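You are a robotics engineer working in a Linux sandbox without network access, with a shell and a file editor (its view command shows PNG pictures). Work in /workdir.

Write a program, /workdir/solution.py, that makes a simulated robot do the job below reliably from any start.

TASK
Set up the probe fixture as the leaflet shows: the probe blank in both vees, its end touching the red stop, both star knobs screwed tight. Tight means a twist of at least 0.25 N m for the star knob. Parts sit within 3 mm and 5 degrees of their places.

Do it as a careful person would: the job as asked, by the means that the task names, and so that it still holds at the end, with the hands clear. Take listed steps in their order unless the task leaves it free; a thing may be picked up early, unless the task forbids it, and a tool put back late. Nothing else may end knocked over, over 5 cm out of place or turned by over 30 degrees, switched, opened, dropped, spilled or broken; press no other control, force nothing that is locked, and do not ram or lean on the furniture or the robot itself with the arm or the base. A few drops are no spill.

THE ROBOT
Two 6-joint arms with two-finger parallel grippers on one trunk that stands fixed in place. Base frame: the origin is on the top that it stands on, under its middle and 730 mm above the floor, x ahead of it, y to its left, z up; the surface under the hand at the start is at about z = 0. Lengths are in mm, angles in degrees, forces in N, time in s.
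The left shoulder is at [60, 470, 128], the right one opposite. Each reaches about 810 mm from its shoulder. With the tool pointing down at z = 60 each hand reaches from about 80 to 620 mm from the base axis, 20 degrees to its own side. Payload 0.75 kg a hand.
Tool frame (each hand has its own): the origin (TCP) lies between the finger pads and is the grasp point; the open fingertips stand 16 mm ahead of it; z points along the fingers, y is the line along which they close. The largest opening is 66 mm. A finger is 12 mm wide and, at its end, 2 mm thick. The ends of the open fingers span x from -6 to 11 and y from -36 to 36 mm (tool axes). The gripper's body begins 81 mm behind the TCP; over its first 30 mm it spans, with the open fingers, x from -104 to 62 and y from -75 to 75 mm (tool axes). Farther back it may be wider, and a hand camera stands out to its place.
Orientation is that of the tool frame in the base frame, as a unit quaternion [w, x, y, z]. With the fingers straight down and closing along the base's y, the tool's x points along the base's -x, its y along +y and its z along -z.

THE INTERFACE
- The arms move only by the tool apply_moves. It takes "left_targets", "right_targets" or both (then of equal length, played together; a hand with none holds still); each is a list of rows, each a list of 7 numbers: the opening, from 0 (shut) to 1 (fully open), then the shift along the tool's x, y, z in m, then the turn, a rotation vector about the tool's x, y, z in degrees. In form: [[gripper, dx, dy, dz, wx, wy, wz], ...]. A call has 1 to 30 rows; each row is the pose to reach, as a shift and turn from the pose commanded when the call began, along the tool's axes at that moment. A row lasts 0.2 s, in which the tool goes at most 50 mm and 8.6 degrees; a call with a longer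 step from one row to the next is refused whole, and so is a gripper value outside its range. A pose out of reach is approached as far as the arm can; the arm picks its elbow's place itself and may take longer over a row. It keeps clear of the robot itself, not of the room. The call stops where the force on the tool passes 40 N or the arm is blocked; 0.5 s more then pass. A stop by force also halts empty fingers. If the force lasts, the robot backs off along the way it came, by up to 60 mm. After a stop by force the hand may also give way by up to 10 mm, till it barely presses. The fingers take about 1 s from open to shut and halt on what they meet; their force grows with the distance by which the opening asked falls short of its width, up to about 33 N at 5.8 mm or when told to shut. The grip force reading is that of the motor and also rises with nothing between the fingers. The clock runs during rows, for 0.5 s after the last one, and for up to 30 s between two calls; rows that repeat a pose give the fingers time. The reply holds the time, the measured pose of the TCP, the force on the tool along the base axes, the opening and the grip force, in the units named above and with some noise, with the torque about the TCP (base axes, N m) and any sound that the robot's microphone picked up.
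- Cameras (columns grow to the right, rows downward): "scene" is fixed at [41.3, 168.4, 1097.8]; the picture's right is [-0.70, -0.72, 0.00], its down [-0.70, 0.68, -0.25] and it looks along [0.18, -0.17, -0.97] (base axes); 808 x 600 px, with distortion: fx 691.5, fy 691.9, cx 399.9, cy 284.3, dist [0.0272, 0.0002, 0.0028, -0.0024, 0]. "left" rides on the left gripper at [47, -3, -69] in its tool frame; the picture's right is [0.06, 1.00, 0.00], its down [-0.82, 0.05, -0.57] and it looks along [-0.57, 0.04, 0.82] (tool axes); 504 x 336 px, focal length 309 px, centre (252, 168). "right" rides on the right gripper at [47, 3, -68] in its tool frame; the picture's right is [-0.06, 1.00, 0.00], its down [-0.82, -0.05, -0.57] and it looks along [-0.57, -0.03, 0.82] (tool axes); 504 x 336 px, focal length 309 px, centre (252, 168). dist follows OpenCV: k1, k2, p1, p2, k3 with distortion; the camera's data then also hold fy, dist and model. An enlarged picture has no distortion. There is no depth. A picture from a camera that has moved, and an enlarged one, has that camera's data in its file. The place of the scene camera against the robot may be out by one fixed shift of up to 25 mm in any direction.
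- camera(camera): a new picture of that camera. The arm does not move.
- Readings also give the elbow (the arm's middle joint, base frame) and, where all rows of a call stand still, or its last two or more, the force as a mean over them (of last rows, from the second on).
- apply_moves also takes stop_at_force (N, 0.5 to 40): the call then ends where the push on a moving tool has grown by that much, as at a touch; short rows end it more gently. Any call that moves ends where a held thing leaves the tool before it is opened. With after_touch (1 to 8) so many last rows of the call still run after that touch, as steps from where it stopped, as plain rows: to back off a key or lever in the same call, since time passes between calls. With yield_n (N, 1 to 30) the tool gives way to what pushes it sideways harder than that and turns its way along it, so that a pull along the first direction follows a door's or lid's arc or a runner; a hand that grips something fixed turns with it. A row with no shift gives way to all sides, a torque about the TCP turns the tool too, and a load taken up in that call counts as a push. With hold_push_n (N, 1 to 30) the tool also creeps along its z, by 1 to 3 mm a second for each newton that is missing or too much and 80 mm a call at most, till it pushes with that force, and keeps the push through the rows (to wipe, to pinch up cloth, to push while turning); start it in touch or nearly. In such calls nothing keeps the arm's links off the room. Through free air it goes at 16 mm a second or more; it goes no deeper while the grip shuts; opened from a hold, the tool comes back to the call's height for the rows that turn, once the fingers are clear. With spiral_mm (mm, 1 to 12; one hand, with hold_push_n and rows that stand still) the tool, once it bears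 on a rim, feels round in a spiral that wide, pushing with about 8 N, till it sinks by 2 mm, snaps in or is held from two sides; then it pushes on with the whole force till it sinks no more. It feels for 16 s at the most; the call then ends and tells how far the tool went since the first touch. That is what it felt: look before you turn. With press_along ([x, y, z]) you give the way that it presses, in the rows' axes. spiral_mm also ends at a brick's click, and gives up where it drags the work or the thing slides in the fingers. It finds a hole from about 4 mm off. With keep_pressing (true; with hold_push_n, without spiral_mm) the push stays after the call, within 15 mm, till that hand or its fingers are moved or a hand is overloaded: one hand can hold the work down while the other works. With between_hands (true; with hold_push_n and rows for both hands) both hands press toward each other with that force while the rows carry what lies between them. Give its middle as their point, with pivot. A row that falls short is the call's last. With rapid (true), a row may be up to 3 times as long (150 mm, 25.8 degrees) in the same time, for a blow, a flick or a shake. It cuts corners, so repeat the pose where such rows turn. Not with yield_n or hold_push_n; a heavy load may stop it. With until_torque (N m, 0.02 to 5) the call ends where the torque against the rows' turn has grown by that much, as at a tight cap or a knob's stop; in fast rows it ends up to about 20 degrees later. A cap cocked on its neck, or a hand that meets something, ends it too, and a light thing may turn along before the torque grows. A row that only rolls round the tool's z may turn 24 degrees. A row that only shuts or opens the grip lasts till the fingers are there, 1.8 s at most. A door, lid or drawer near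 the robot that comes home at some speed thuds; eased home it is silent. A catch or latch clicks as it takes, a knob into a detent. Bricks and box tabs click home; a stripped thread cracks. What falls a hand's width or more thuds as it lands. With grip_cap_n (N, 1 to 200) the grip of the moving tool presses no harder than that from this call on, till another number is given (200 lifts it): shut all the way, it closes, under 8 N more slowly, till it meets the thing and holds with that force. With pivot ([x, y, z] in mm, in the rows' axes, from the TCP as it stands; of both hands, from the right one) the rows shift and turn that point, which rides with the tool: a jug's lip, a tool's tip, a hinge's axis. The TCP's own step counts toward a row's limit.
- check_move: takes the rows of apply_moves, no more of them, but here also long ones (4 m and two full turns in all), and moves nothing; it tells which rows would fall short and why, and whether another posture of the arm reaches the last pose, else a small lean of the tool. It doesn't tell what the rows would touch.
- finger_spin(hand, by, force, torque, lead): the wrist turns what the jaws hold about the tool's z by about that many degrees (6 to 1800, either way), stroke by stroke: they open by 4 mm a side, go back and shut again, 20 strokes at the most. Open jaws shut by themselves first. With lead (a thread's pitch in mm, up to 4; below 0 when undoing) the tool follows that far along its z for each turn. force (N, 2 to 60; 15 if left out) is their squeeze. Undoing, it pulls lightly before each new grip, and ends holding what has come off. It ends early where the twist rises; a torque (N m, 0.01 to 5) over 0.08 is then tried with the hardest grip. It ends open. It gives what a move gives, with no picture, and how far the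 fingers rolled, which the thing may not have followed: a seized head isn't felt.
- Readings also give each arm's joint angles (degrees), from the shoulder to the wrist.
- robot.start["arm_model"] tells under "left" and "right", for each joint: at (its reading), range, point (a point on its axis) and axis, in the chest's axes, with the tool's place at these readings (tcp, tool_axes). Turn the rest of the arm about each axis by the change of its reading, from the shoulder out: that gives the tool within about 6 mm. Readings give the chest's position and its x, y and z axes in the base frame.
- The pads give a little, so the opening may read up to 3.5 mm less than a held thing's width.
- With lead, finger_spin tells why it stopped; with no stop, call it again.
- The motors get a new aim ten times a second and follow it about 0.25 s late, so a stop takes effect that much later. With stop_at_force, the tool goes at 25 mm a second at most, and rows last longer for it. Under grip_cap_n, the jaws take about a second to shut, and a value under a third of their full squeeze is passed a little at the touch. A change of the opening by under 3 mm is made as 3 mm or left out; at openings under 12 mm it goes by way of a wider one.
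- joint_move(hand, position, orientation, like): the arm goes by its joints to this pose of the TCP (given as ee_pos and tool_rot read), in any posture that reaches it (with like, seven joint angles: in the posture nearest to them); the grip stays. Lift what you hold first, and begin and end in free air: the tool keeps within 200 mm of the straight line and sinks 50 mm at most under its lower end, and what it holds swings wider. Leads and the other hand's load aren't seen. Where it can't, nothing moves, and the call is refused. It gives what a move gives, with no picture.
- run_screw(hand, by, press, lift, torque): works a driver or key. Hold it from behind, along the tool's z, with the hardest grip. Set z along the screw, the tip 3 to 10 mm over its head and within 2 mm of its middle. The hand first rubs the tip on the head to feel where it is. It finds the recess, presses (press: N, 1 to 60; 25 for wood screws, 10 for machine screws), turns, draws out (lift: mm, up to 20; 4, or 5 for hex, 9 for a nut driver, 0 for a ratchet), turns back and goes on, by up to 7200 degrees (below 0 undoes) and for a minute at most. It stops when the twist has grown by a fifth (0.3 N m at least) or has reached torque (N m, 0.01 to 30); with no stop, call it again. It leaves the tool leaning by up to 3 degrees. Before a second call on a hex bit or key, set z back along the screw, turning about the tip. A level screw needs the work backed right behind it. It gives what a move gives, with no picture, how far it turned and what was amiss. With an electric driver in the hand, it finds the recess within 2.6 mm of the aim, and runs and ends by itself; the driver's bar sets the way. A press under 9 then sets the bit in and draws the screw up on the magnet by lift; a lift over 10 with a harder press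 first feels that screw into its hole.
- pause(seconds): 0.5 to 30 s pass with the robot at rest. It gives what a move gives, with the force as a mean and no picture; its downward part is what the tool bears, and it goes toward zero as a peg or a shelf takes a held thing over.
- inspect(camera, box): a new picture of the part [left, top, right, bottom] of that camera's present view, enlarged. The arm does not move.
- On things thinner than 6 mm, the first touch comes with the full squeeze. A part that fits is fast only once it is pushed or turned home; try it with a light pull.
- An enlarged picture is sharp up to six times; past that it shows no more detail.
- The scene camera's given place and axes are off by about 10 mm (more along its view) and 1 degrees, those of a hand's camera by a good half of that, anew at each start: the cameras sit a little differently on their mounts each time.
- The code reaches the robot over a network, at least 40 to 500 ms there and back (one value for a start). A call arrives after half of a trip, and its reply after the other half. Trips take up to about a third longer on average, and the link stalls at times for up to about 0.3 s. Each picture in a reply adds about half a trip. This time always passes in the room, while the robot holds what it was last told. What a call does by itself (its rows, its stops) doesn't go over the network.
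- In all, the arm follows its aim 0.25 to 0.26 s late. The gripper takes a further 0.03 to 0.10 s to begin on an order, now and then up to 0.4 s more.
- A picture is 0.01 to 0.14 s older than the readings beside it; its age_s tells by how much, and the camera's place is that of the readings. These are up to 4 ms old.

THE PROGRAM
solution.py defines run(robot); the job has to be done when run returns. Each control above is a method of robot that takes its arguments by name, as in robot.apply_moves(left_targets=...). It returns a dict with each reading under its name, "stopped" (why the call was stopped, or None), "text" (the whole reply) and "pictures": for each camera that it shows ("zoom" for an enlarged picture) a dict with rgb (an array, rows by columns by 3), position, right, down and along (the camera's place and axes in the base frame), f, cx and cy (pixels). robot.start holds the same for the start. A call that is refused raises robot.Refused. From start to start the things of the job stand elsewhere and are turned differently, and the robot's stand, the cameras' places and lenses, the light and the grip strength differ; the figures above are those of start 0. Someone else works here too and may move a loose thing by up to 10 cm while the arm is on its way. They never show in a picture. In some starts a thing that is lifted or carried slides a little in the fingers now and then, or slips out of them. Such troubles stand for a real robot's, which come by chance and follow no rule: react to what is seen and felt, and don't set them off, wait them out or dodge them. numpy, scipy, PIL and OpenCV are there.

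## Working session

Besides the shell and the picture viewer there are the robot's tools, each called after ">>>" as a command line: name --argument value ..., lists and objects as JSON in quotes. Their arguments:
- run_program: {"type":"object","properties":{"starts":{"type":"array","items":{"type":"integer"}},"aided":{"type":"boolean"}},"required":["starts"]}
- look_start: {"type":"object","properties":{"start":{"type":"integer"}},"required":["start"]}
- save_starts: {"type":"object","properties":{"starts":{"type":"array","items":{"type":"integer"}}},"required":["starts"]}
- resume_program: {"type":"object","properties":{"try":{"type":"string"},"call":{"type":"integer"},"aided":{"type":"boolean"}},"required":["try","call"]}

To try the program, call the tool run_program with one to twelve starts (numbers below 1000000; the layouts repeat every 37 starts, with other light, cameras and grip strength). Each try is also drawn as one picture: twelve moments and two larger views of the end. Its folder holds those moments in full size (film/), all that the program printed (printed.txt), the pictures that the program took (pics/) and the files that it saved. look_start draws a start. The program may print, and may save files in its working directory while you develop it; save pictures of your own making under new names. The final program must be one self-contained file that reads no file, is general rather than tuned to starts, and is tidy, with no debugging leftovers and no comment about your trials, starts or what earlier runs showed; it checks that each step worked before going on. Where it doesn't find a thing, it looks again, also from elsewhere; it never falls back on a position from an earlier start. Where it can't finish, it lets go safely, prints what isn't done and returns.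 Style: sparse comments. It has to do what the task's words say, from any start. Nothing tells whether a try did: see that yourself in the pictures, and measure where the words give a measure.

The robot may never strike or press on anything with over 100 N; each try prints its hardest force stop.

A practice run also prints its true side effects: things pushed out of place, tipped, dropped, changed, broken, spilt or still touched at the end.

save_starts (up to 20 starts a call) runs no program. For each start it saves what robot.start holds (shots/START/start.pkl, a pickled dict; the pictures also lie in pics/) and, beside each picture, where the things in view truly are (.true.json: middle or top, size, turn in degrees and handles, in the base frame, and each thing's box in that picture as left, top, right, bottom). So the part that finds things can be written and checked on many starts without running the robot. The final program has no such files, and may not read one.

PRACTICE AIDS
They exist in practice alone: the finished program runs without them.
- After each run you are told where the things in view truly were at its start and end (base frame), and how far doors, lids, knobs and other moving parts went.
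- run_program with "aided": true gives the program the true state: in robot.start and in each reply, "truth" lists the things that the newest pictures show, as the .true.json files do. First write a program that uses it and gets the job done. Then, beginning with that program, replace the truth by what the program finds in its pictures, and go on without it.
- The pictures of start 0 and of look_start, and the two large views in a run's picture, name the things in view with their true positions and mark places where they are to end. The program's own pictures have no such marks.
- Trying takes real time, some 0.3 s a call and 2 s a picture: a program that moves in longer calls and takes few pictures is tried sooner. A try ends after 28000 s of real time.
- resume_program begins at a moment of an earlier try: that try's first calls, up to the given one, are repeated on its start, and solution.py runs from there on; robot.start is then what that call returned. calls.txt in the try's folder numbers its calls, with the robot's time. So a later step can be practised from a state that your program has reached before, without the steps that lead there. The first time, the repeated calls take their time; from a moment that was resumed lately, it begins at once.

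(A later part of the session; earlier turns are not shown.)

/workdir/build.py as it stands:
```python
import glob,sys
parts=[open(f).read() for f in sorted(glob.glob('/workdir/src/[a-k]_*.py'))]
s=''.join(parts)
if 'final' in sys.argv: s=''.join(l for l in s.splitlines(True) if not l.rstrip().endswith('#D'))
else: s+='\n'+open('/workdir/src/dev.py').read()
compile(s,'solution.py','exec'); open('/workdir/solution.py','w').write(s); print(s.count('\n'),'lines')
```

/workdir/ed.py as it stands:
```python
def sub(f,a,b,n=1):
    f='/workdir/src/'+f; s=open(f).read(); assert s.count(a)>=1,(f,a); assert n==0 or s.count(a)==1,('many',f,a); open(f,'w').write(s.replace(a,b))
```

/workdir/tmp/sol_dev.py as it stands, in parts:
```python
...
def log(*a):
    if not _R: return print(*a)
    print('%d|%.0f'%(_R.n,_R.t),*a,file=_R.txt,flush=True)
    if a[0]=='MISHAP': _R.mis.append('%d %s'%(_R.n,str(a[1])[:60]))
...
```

View /workdir/runs/024_start222/film.png

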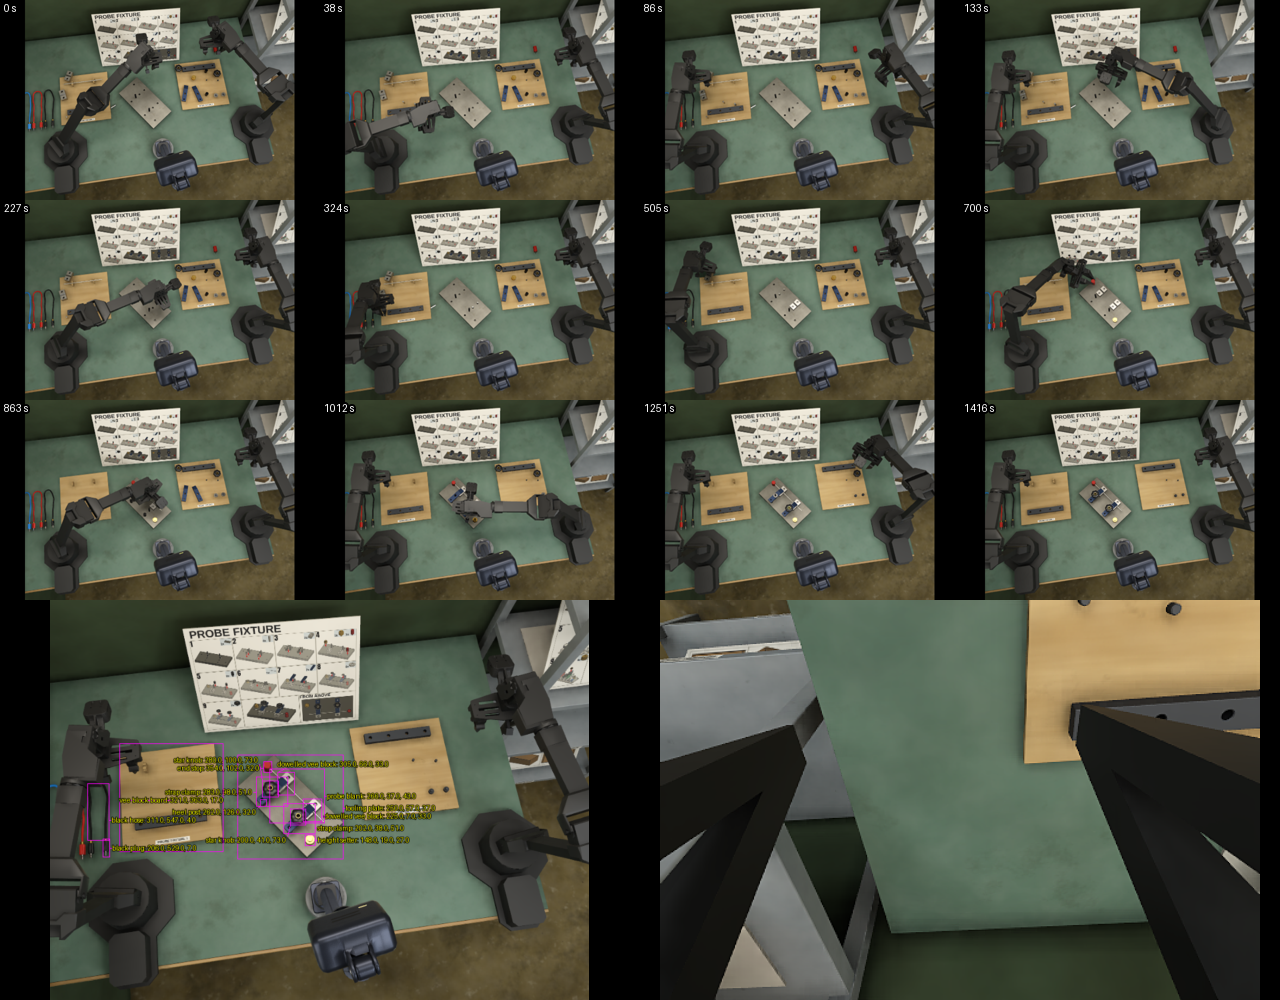

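```bash
cd /workdir; cat > tmp/chk.py <<'E'
import numpy as np, sys
SEATS=dict(pin=[(50,-8),(50,-42),(-50,-8),(-50,-42)],vee=[(50,-25),(-50,-25)],post=[(50,48),(-50,48)],strap=[(50,13),(-50,13)],
 washer=[(50,17),(-50,17)],stop=[(110.3,-25)],setter=[(-105,30)],blank=[(0.6,-25)],knob=[(50,17),(-50,17)])
Z=dict(pin=23,vee=33,post=32,strap=51,washer=58,stop=32,setter=27,blank=43,knob=72.5)
def check(name,plate,parts):
    a=np.radians(plate[2]); R=np.array([[np.cos(a),np.sin(a)],[-np.sin(a),np.cos(a)]])
    worst=(0,''); dz=0; turn=0; P={}
    for k,x,y,z,*t in parts:
        p=R@(np.array([x,y])-plate[:2]); P[k]=np.array([x,y])
        d=min(np.hypot(*(p-s)) for s in SEATS[k]); worst=max(worst,(d,k)); dz=max(dz,abs(z-Z[k]))
        if t: turn=max(turn,abs((t[0]-plate[2]+90)%180-90))
    print(name,len(parts),'worst xy %.1f (%s) z %.1f turn %.0f blank-stop %.1f'%(*worst,dz,turn,np.linalg.norm(P['blank']-P['stop'])))
E
cat > tmp/chk24.py <<'E'
from chk import check
check(222,(250,57,36),[('pin',315,53,23),('vee',305,66,33,36),('post',262,126,32),('strap',283,98,51,36),('vee',225,7,33,-144),('post',181,66,32),('strap',202,38,51,36),('stop',354,102,32),('setter',148,19,27),('blank',266,37,43,-144),('knob',200,41,73),('knob',280,100,73)])
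check(223,(400,77,-108),[('pin',345,42,23),('vee',361,37,33,72),('post',461,110,32),('strap',428,120,51,-108),('washer',401,24,58),('vee',391,132,33,72),('post',431,14,32),('strap',397,25,51,-108),('washer',432,120,58),('stop',342,-20,32),('setter',461,168,27),('blank',376,84,43,-108),('knob',401,24,73),('knob',431,119,73)])
check(224,(331,75,-115),[('pin',315,138,23),('pin',272,48,23),('vee',330,131,33,-115),('post',396,100,32),('strap',364,114,51,-115),('washer',325,22,58),('vee',287,40,33,-115),('post',353,9,32),('strap',322,24,51,-116),('washer',368,112,58),('stop',261,-14,32),('setter',403,157,27),('blank',308,84,43,-115),('knob',325,23,73),('knob',368,113,73)])
check(225,(277,-2,-21),[('pin',228,8,23),('vee',222,-8,33,-21),('post',247,61,32),('strap',235,28,51,-21),('washer',329,-4,58),('vee',315,-43,33,159),('post',341,26,32),('strap',328,-7,51,-20),('washer',236,31,58),('stop',372,-64,32),('setter',189,63,27),('blank',269,-26,43,-21),('knob',330,-4,73),('knob',236,31,73)])
check(226,(234,55,134),[('pin',229,120,23),('pin',299,49,23),('vee',217,108,33,134),('post',165,57,32),('strap',189,82,51,134),('washer',187,79,58),('vee',287,37,33,-46),('post',235,-14,32),('strap',259,10,51,134),('washer',257,8,58),('stop',175,151,32),('setter',286,-41,27),('blank',252,73,43,-46),('knob',187,79,73),('knob',257,7,73)])
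check(227,(319,127,-3),[('pin',267,87,23),('pin',367,83,23),('vee',368,100,33,-3),('post',371,173,32),('strap',270,143,51,-3),('washer',270,146,58),('vee',268,105,33,-3),('post',271,177,32),('strap',370,138,51,-3),('washer',370,142,58),('stop',428,97,32),('setter',215,162,27),('blank',318,102,43,-3),('knob',270,146,73),('knob',370,142,73)])
check(228,(285,55,-90),[('pin',243,5,23),('pin',243,105,23),('vee',260,104,33,-90),('post',333,5,32),('strap',298,105,51,-90),('washer',302,5,58),('vee',260,5,33,90),('post',333,105,32),('strap',298,4,51,-89),('washer',302,105,58),('stop',260,-55,32),('setter',315,160,27),('blank',260,54,43,-90),('knob',302,5,73),('knob',302,105,73)])
check(229,(277,80,12),[('vee',234,44,33,13),('post',218,116,32),('strap',226,82,51,12),('washer',323,108,58),('vee',331,66,33,13),('post',316,138,32),('strap',324,104,51,12),('washer',225,86,58),('stop',390,79,32),('setter',168,87,27),('blank',283,56,43,13),('knob',322,107,73),('knob',225,86,73)])
check(231,(265,120,165),[('pin',324,148,23),('pin',227,173,23),('vee',319,132,33,165),('post',301,61,32),('strap',213,120,51,165),('washer',309,91,58),('vee',223,157,33,-15),('post',204,86,32),('strap',310,95,51,165),('washer',212,117,58),('stop',165,172,32),('setter',359,64,27),('blank',271,145,43,-15),('knob',212,116,73),('knob',309,91,73)])
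check(232,(271,84,134),[('pin',267,149,23),('pin',336,77,23),('vee',324,65,33,-46),('post',202,87,32),('strap',296,39,51,134),('washer',224,108,58),('vee',254,138,33,134),('post',271,15,32),('strap',227,112,51,134),('washer',294,37,58),('stop',213,181,32),('setter',322,-12,27),('blank',289,102,43,-46),('knob',293,36,73),('knob',224,108,73)])
check(233,(284,-26,-45),[('vee',302,-79,33,-44),('post',282,43,32),('strap',329,-51,51,-45),('washer',261,21,58),('vee',231,-9,33,136),('post',354,-27,32),('strap',258,18,51,-45),('washer',332,-50,58),('stop',345,-121,32),('setter',230,69,27),('blank',267,-44,43,-44),('knob',332,-49,73),('knob',260,21,73)])
check(236,(359,-12,72),[('pin',415,22,23),('vee',368,-67,33,72),('post',298,-44,32),('strap',363,40,51,72),('washer',359,41,58),('vee',399,27,33,-108),('post',329,51,32),('strap',331,-55,51,71),('washer',328,-54,58),('stop',417,85,32),('setter',298,-102,27),('blank',383,-19,43,-108),('knob',327,-54,73),('knob',359,41,73)])
E
cd tmp && python chk24.py; cd ..; cat src/dev.py; grep -n "#D" src/*.py | cut -c1-210
```

```text
222 12 worst xy 1.1 (strap) z 0.5 turn 0 blank-stop 109.4
223 14 worst xy 1.0 (post) z 0.5 turn 0 blank-stop 109.4
224 15 worst xy 1.2 (washer) z 0.5 turn 1 blank-stop 108.7
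225 14 worst xy 1.3 (stop) z 0.5 turn 1 blank-stop 109.8
226 15 worst xy 0.9 (washer) z 0.5 turn 0 blank-stop 109.6
227 15 worst xy 0.8 (setter) z 0.5 turn 0 blank-stop 110.1
228 15 worst xy 1.0 (vee) z 0.5 turn 1 blank-stop 109.0
229 13 worst xy 1.4 (vee) z 0.5 turn 1 blank-stop 109.4
231 15 worst xy 1.1 (vee) z 0.5 turn 0 blank-stop 109.4
232 15 worst xy 1.1 (strap) z 0.5 turn 0 blank-stop 109.6
233 13 worst xy 1.2 (strap) z 0.5 turn 1 blank-stop 109.6
236 14 worst xy 1.1 (vee) z 0.5 turn 1 blank-stop 109.4
import pickle as _pk, sys as _sys
np.set_printoptions(suppress=True,linewidth=250,precision=2)
_R=None
class Rec:
    def __init__(s, robot):
        global _R; _R=s
        s.r=robot; s.start=robot.start; s.Refused=robot.Refused; s.n=0; s.t=0; s.truth={}; s.mis=[]
        s.f=open('log.pkl','wb'); s.txt=open('log.txt','w'); s.put('start',{},robot.start)
    def put(s,name,kw,r):
        s.t=r.get('time_s',s.t)
        for t in r.get('truth',[]): s.truth[t['name'],tuple(t['centre'])]=(s.n,t)
        d={k:v for k,v in r.items() if k not in('pictures','truth')}
        d['true']=[(t['name'],t['centre'],t.get('tilt'),t.get('yaw')) for t in r.get('truth',[])] if r.get('pictures') else []
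        d['pictures']={c:{a:(cv2.imencode('.png',b)[1] if a=='rgb' else b) for a,b in p.items()} for c,p in r.get('pictures',{}).items()}
        _pk.dump((s.n,name,kw,d),s.f); s.f.flush()
        if r.get('sound') or 'sound' in r.get('text',''): log('SOUND',[l for l in r['text'].split('\n') if 'sound' in l])
    def __getattr__(s,name):
        def call(**kw):
            s.n+=1
            r=getattr(s.r,name)(**kw); s.put(name,kw,r); return r
        return call
def note(name,**kw):
    if _R: _pk.dump((_R.n,'note:'+name,kw,{}),_R.f)
def log(*a):
    if not _R: return print(*a)
    print('%d|%.0f'%(_R.n,_R.t),*a,file=_R.txt,flush=True)
    if a[0]=='MISHAP': _R.mis.append('%d %s'%(_R.n,str(a[1])[:60]))
def note_fit(kind,T,views,terrain,prior):
    import zlib
    note('fit',where=_sys._getframe(1).f_code.co_name,kind=kind.name,T=T,prior=prior,
         views=[dict(n=v.n,T=v.T,mat=v.rig.mat,hidden=zlib.compress(np.packbits(v.hidden).tobytes(),1)) for v in views],
         height=zlib.compress(terrain.height.tobytes(),1),floor=zlib.compress(terrain.floor.tobytes(),1))
def truth_gap(scene,part):
    pl=[t for n,t in _R.truth.values() if t['name']=='tooling plate'] if _R else []
    if not pl: return ''
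    G=scene.plate.T@inv(frame(rot([0,0,pl[-1]['yaw']]),[*pl[-1]['centre'][:2],0]))
    d=[np.linalg.norm(apply(G,t['centre'])-part.centre) for n,t in _R.truth.values() if part.kind.name.split()[-1] in t['name']]
    return 'T%.0f'%min(d or [999])
def finish():
    import resource
    print('t %.0f cpu %.0f MB %d'%(_R.t,time.process_time(),resource.getrusage(0).ru_maxrss/1024),_R.mis[:6])
src/a_base.py:4:import time  #D
src/b_sight.py:55:        self.n = _R and _R.n  #D
src/g_arm.py:74:            log('REBASE refused')  #D
src/g_arm.py:88:                log('SHORT', [l for l in self.reply['text'].split('\n') if 'short by' in l][:1], self.q, self.reply[self.side + '_ft_force'])  #D
src/g_arm.py:119:        note('move', side=self.side, target=path[-1], q=self.q, aim=self.aim, way=ways[-1], free=free and rest, bias=self.friction.learnt.copy(), held=self.held and self.held.kind.name, load=se
src/h_motion.py:137:    log('plan', part.kind.name, arms[a].side, 'cost %.1f need %d' % (total.min(), need), 'tilts %.0f %.0f' % tuple(angle_between(s.tools[a, grasp][:3, 2], -UP) for s in (stations[0], goal)),
src/i_scene.py:85:            log('board', board.place, board.agreement(views))  #D
src/i_scene.py:109:        log('plate', plate.place, plate.agreement(views))  #D
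src/i_scene.py:123:        log('  plate agreement %.2f' % self.plate.agreement([view], cover))  #D
src/i_scene.py:143:            log('tie', arm.side, self.plate.agreement(views), self.plate.agreement(close))  #D
src/i_scene.py:151:                log('twin', twin.place, self.plate.place, self.plate.agreement(views))  #D
src/i_scene.py:166:                log('fingers', misfit, (arm.rig.bracket @ inv(arm.rig.mount))[:3, 3])  #D
src/i_scene.py:209:                    log('spot', kind.name, guesses, '%s t%.0f s%.2f %s;' % (part.centre.round(), angle_between(part.T[:3, 2], UP), part.score, truth_gap(self, part)))  #D
src/i_scene.py:235:            log('examine first', kind.name, best.centre, 'tilt %.0f score %.2f' % (angle_between(best.T[:3, 2], UP), best.score))  #D
src/i_scene.py:239:        log('examine', kind.name, best.centre, 'moved', best.centre - part.centre, 'tilt %.0f score %.2f' % (angle_between(best.T[:3, 2], UP), best.score), truth_gap(self, best))  #D
src/i_scene.py:240:        note_fit(kind, best.T, views, terrain, part.T)  #D
src/j_job.py:44:        log('  gauge', best, shares[[0, best, shares.argmax()]], apply(poses[best], load.kind.point) - apply(load.T, load.kind.point), rotvec(poses[best][:3, :3] @ load.T[:3, :3].T), 'w %.1f' % 
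src/j_job.py:45:        note_fit(load.kind, poses[best], [view], terrain, load.T)  #D
src/j_job.py:70:            log('  near', height, apply(T, kind.shape.centre) - part.centre, 'share %.2f' % share)  #D
src/j_job.py:71:            note_fit(kind, T, views, terrain, part.T)  #D
src/j_job.py:81:        log('  at grasp', apply(arm.pose, FINGERTIP) - apply(tool, FINGERTIP), 'opening %.0f' % (arm.grip * 66))  #D
src/j_job.py:85:            log('  at grasp', apply(arm.pose, FINGERTIP) - apply(tool, FINGERTIP))  #D
src/j_job.py:97:        log('  shut w %.1f' % arm.width, 'off %.1f' % pinch[1], np.degrees(np.cross(across, [0, 1, 0])))  #D
src/j_job.py:147:        log('  set down', short, arm.reply[arm.side + '_ft_force'])  #D
src/j_job.py:150:            log('  set down', apply(arm.pose, point) - apply(tool, point), arm.reply[arm.side + '_ft_force'])  #D
src/j_job.py:170:            log('  over', error)  #D
src/j_job.py:175:            log('  in', error - extra * UP, arm.reply[arm.side + '_ft_force'])  #D
src/j_job.py:189:                    log('  down', turn, height, error, arm.reply[arm.side + '_ft_force'])  #D
src/j_job.py:208:            log('  missed')  #D
src/j_job.py:217:            log('  pushed', length, '%.1f' % behind, arm.reply[arm.side + '_ft_force'])  #D
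src/j_job.py:237:            log('  seated', kind.name, off, 'tilt %.1f' % tilt, np.array(shares))  #D
src/j_job.py:238:            note_fit(kind, T, views, terrain, goal)  #D
src/j_job.py:275:        log('gap', np.array(gaps), [round(float(unit(point - view.eye) @ line[:3, 2]), 2) for view in views])  #D
src/j_job.py:276:        note_fit(BLANK, line, views, self.bare, stop.T)  #D
src/j_job.py:320:            log('  stroke', error, 'w %.1f' % arm.width, arm.reply[arm.side + '_ft_torque'], arm.reply[arm.side + '_ft_force'])  #D
src/j_job.py:325:            log('    turned %.0f' % turned, firm, stop, arm.reply[arm.side + '_ft_torque'], arm.reply[arm.side + '_ft_force'], apply(arm.pose, FINGERTIP[2] * UP) - apply(tool, FINGERTIP[2] * UP
src/j_job.py:340:        log('tighten', arm.side, stroke, arm.rig.rough_joints(tool))  #D
src/j_job.py:380:                log('MISHAP', mishap)  #D
src/j_job.py:390:    robot = Rec(robot)  #D
src/j_job.py:410:    finish()  #D
```

```bash
cd /workdir; grep -n "raise Mishap\|raise OutOfReach\|raise Unfinished" src/*.py | cut -c1-190; sed -n 370,388p src/j_job.py; sed -n 60,125p src/g_arm.py | cut -c1-200
```

```text
src/g_arm.py:90:                raise Mishap(f"the {self.side} arm was stopped: {stop}") if stop else OutOfReach(f"the {self.side} arm fell short")
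src/g_arm.py:97:            raise OutOfReach(f"the {self.side} arm would fall short")
src/h_motion.py:134:        raise Mishap(f"no way was found to bring the {part.kind.name} to its place")
src/i_scene.py:71:            raise Mishap("no place was found to look from")
src/i_scene.py:91:        raise Unfinished(f"the {arm.side} board of parts was not found")
src/i_scene.py:135:        raise Mishap("the plate was lost from sight")
src/i_scene.py:169:        raise Unfinished(f"the {arm.side} camera did not show its fingers clearly")
src/i_scene.py:183:            raise Unfinished("the plate was not found")
src/i_scene.py:270:        raise Unfinished(f"a {kind.name} was not found")
src/j_job.py:32:            raise Mishap(f"the {load.kind.name} left the fingers")
src/j_job.py:49:            raise Mishap(f"the {load.kind.name} is not in the fingers")
src/j_job.py:74:                raise Mishap(f"the {kind.name} is no longer where it was")
src/j_job.py:88:            raise Mishap(f"the fingers met something beside the {kind.name}")
src/j_job.py:100:            raise Mishap(f"the fingers did not close on the {kind.name} as they should")
src/j_job.py:118:        raise Mishap(f"the {part.kind.name} is out of reach")
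src/j_job.py:137:        raise Mishap(f"the {load.kind.name} cannot be put down as it is held")
src/j_job.py:210:        raise Mishap(f"the {arm.held.kind.name} would not go in")
src/j_job.py:310:            raise Unfinished("a star knob is out of reach for turning")
src/j_job.py:322:                raise Mishap("the fingers did not close round the star knob")
src/j_job.py:331:                raise Mishap("the hand met something beside the star knob")
src/j_job.py:386:        raise Unfinished(trouble)
                arm.slide(shifted(arm.pose, 40 * way_out(arm, arm.pose)), 12, False)

    def persist(self, tries, step, *details):
        """Repeats a step until it has worked; after a mishap the hand is freed and things are looked at anew."""
        trouble = "the step did not work"
        for _ in range(tries):
            try:
                if result := step(*details):
                    return result
            except (Mishap, self.arms[0].robot.Refused) as mishap:
                log('MISHAP', mishap)  #D
                trouble = str(mishap)
                for part in self.parts:
                    part.views = []
                if self.busy:
                    self.recover(self.busy)
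        raise Unfinished(trouble)


    @property
    def pose(self):
        return self.rig.true_pose(self.q)

    def rebase(self):
        """After a stop the robot's command is unknown; a move by the joints sets it anew."""
        self.aim = self.friction.lead(self.q, np.zeros(6))
        T = self.chain.forward(self.aim)
        x, y, z, w = Rotation.from_matrix(T[:3, :3]).as_quat().tolist()
        try:
            self.take(self.robot.joint_move(hand=self.side, position=T[:3, 3].tolist(), orientation=[w, x, y, z],
                                            like=list(self.reply[self.side + "_joint angles"])))
            self.friction.unsettle(0.06)
        except self.robot.Refused:
            log('REBASE refused')  #D
            self.friction.unsettle(1.0)

    def rows(self, poses):
        back = inv(self.chain.forward(self.aim))
        return {self.side + "_targets": [[self.grip, *(D[:3, 3] / 1000).tolist(), *rotvec(D[:3, :3]).tolist()] for D in back @ poses]}

    def send(self, aims):
        for k in range(0, len(aims), 30):
            some = aims[k:k + 30]
            self.take(self.robot.apply_moves(**self.rows(np.array([self.chain.forward(q) for q in some]))))
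            self.aim = some[-1]
            if self.reply["stopped"] or "short by" in self.reply["text"]:
                stop = self.reply["stopped"]
                log('SHORT', [l for l in self.reply['text'].split('\n') if 'short by' in l][:1], self.q, self.reply[self.side + '_ft_force'])  #D
                self.rebase()
                raise Mishap(f"the {self.side} arm was stopped: {stop}") if stop else OutOfReach(f"the {self.side} arm fell short")

    def check_reach(self, T):
        """Asks the robot whether it gets to a pose nearby without meeting itself."""
        q = self.rig.joints_for(T)
        rows = self.rows(self.chain.forward(self.friction.lead(q, np.sign(q - self.q)))[None])
        if "fall short" in self.robot.check_move(**rows)["text"]:
            raise OutOfReach(f"the {self.side} arm would fall short")

    def steps(self, a, b, pace):
        """Rows from one joint vector to another, at most pace millimetres each."""
        n = 1
        while True:
            rows = np.linspace(a, b, n + 1)
            poses = [self.chain.forward(q) for q in rows]
            moves = [inv(A) @ B for A, B in zip(poses, poses[1:])]
            over = max(max(np.linalg.norm(D[:3, 3]) / pace, np.linalg.norm(rotvec(D[:3, :3])) / 8.3) for D in moves)
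            if over <= 1:
                return list(rows[1:])
            n = max(n + 1, int(n * over))

    def follow(self, path, pace=45.0, rest=1, free=True):
        """Moves through joint vectors; the first row takes up the slack, and moves in free air teach the friction."""
        ways = [np.sign(b - a) * (np.abs(b - a) > self.IDLE) for a, b in zip([self.q, *path], path)]
        rows = self.steps(self.aim, self.friction.lead(self.q, ways[0]), 45)
        for q, way in zip(path, ways):
            rows += self.steps(rows[-1], self.friction.lead(q, way), pace)
        self.friction.unsettle(0.05 * min(np.abs(path[-1] - self.q).max() / 30, 1) ** 0.5)
        self.send(rows + rows[-1:] * rest)
        note('move', side=self.side, target=path[-1], q=self.q, aim=self.aim, way=ways[-1], free=free and rest, bias=self.friction.learnt.copy(), held=self.held and self.held.kind.name, load=self.rig.
        if free and rest:
            self.friction.learn(path[-1], ways[-1], self.q - path[-1])

    def straight(self, T, start=None):
        start = self.pose if start is None else start
        d, turn = T[:3, 3] - start[:3, 3], rotvec(T[:3, :3] @ start[:3, :3].T)
```

```bash
cd /workdir; export OMP_NUM_THREADS=1; python - <<'E'
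from ed import sub
sub('j_job.py', """                trouble = str(mishap)
""", """                trouble = str(mishap)
                print(f"Setback: {trouble}.")
""")
sub('j_job.py', """            log('  missed')  #D
""", """            log('  missed')  #D
            print(f"Setback: the {arm.held.kind.name} missed its seat.")
""")
E
python build.py final; python lint.py | grep -v "unused local"; diff old/solution_final_a.py solution.py; cp solution.py old/solution_final_b.py; python -c "print([s%37 for s in (275,276,277,280,284,285,287,288,291,292,293,295)])"
```

```text
2236 lines
never read: ['better', 'cover', 'marks', 'shifts']
2043a2044
>             print(f"Setback: the {arm.held.kind.name} missed its seat.")
2207a2209
>                 print(f"Setback: {trouble}.")
[16, 17, 18, 21, 25, 26, 28, 29, 32, 33, 34, 36]
```

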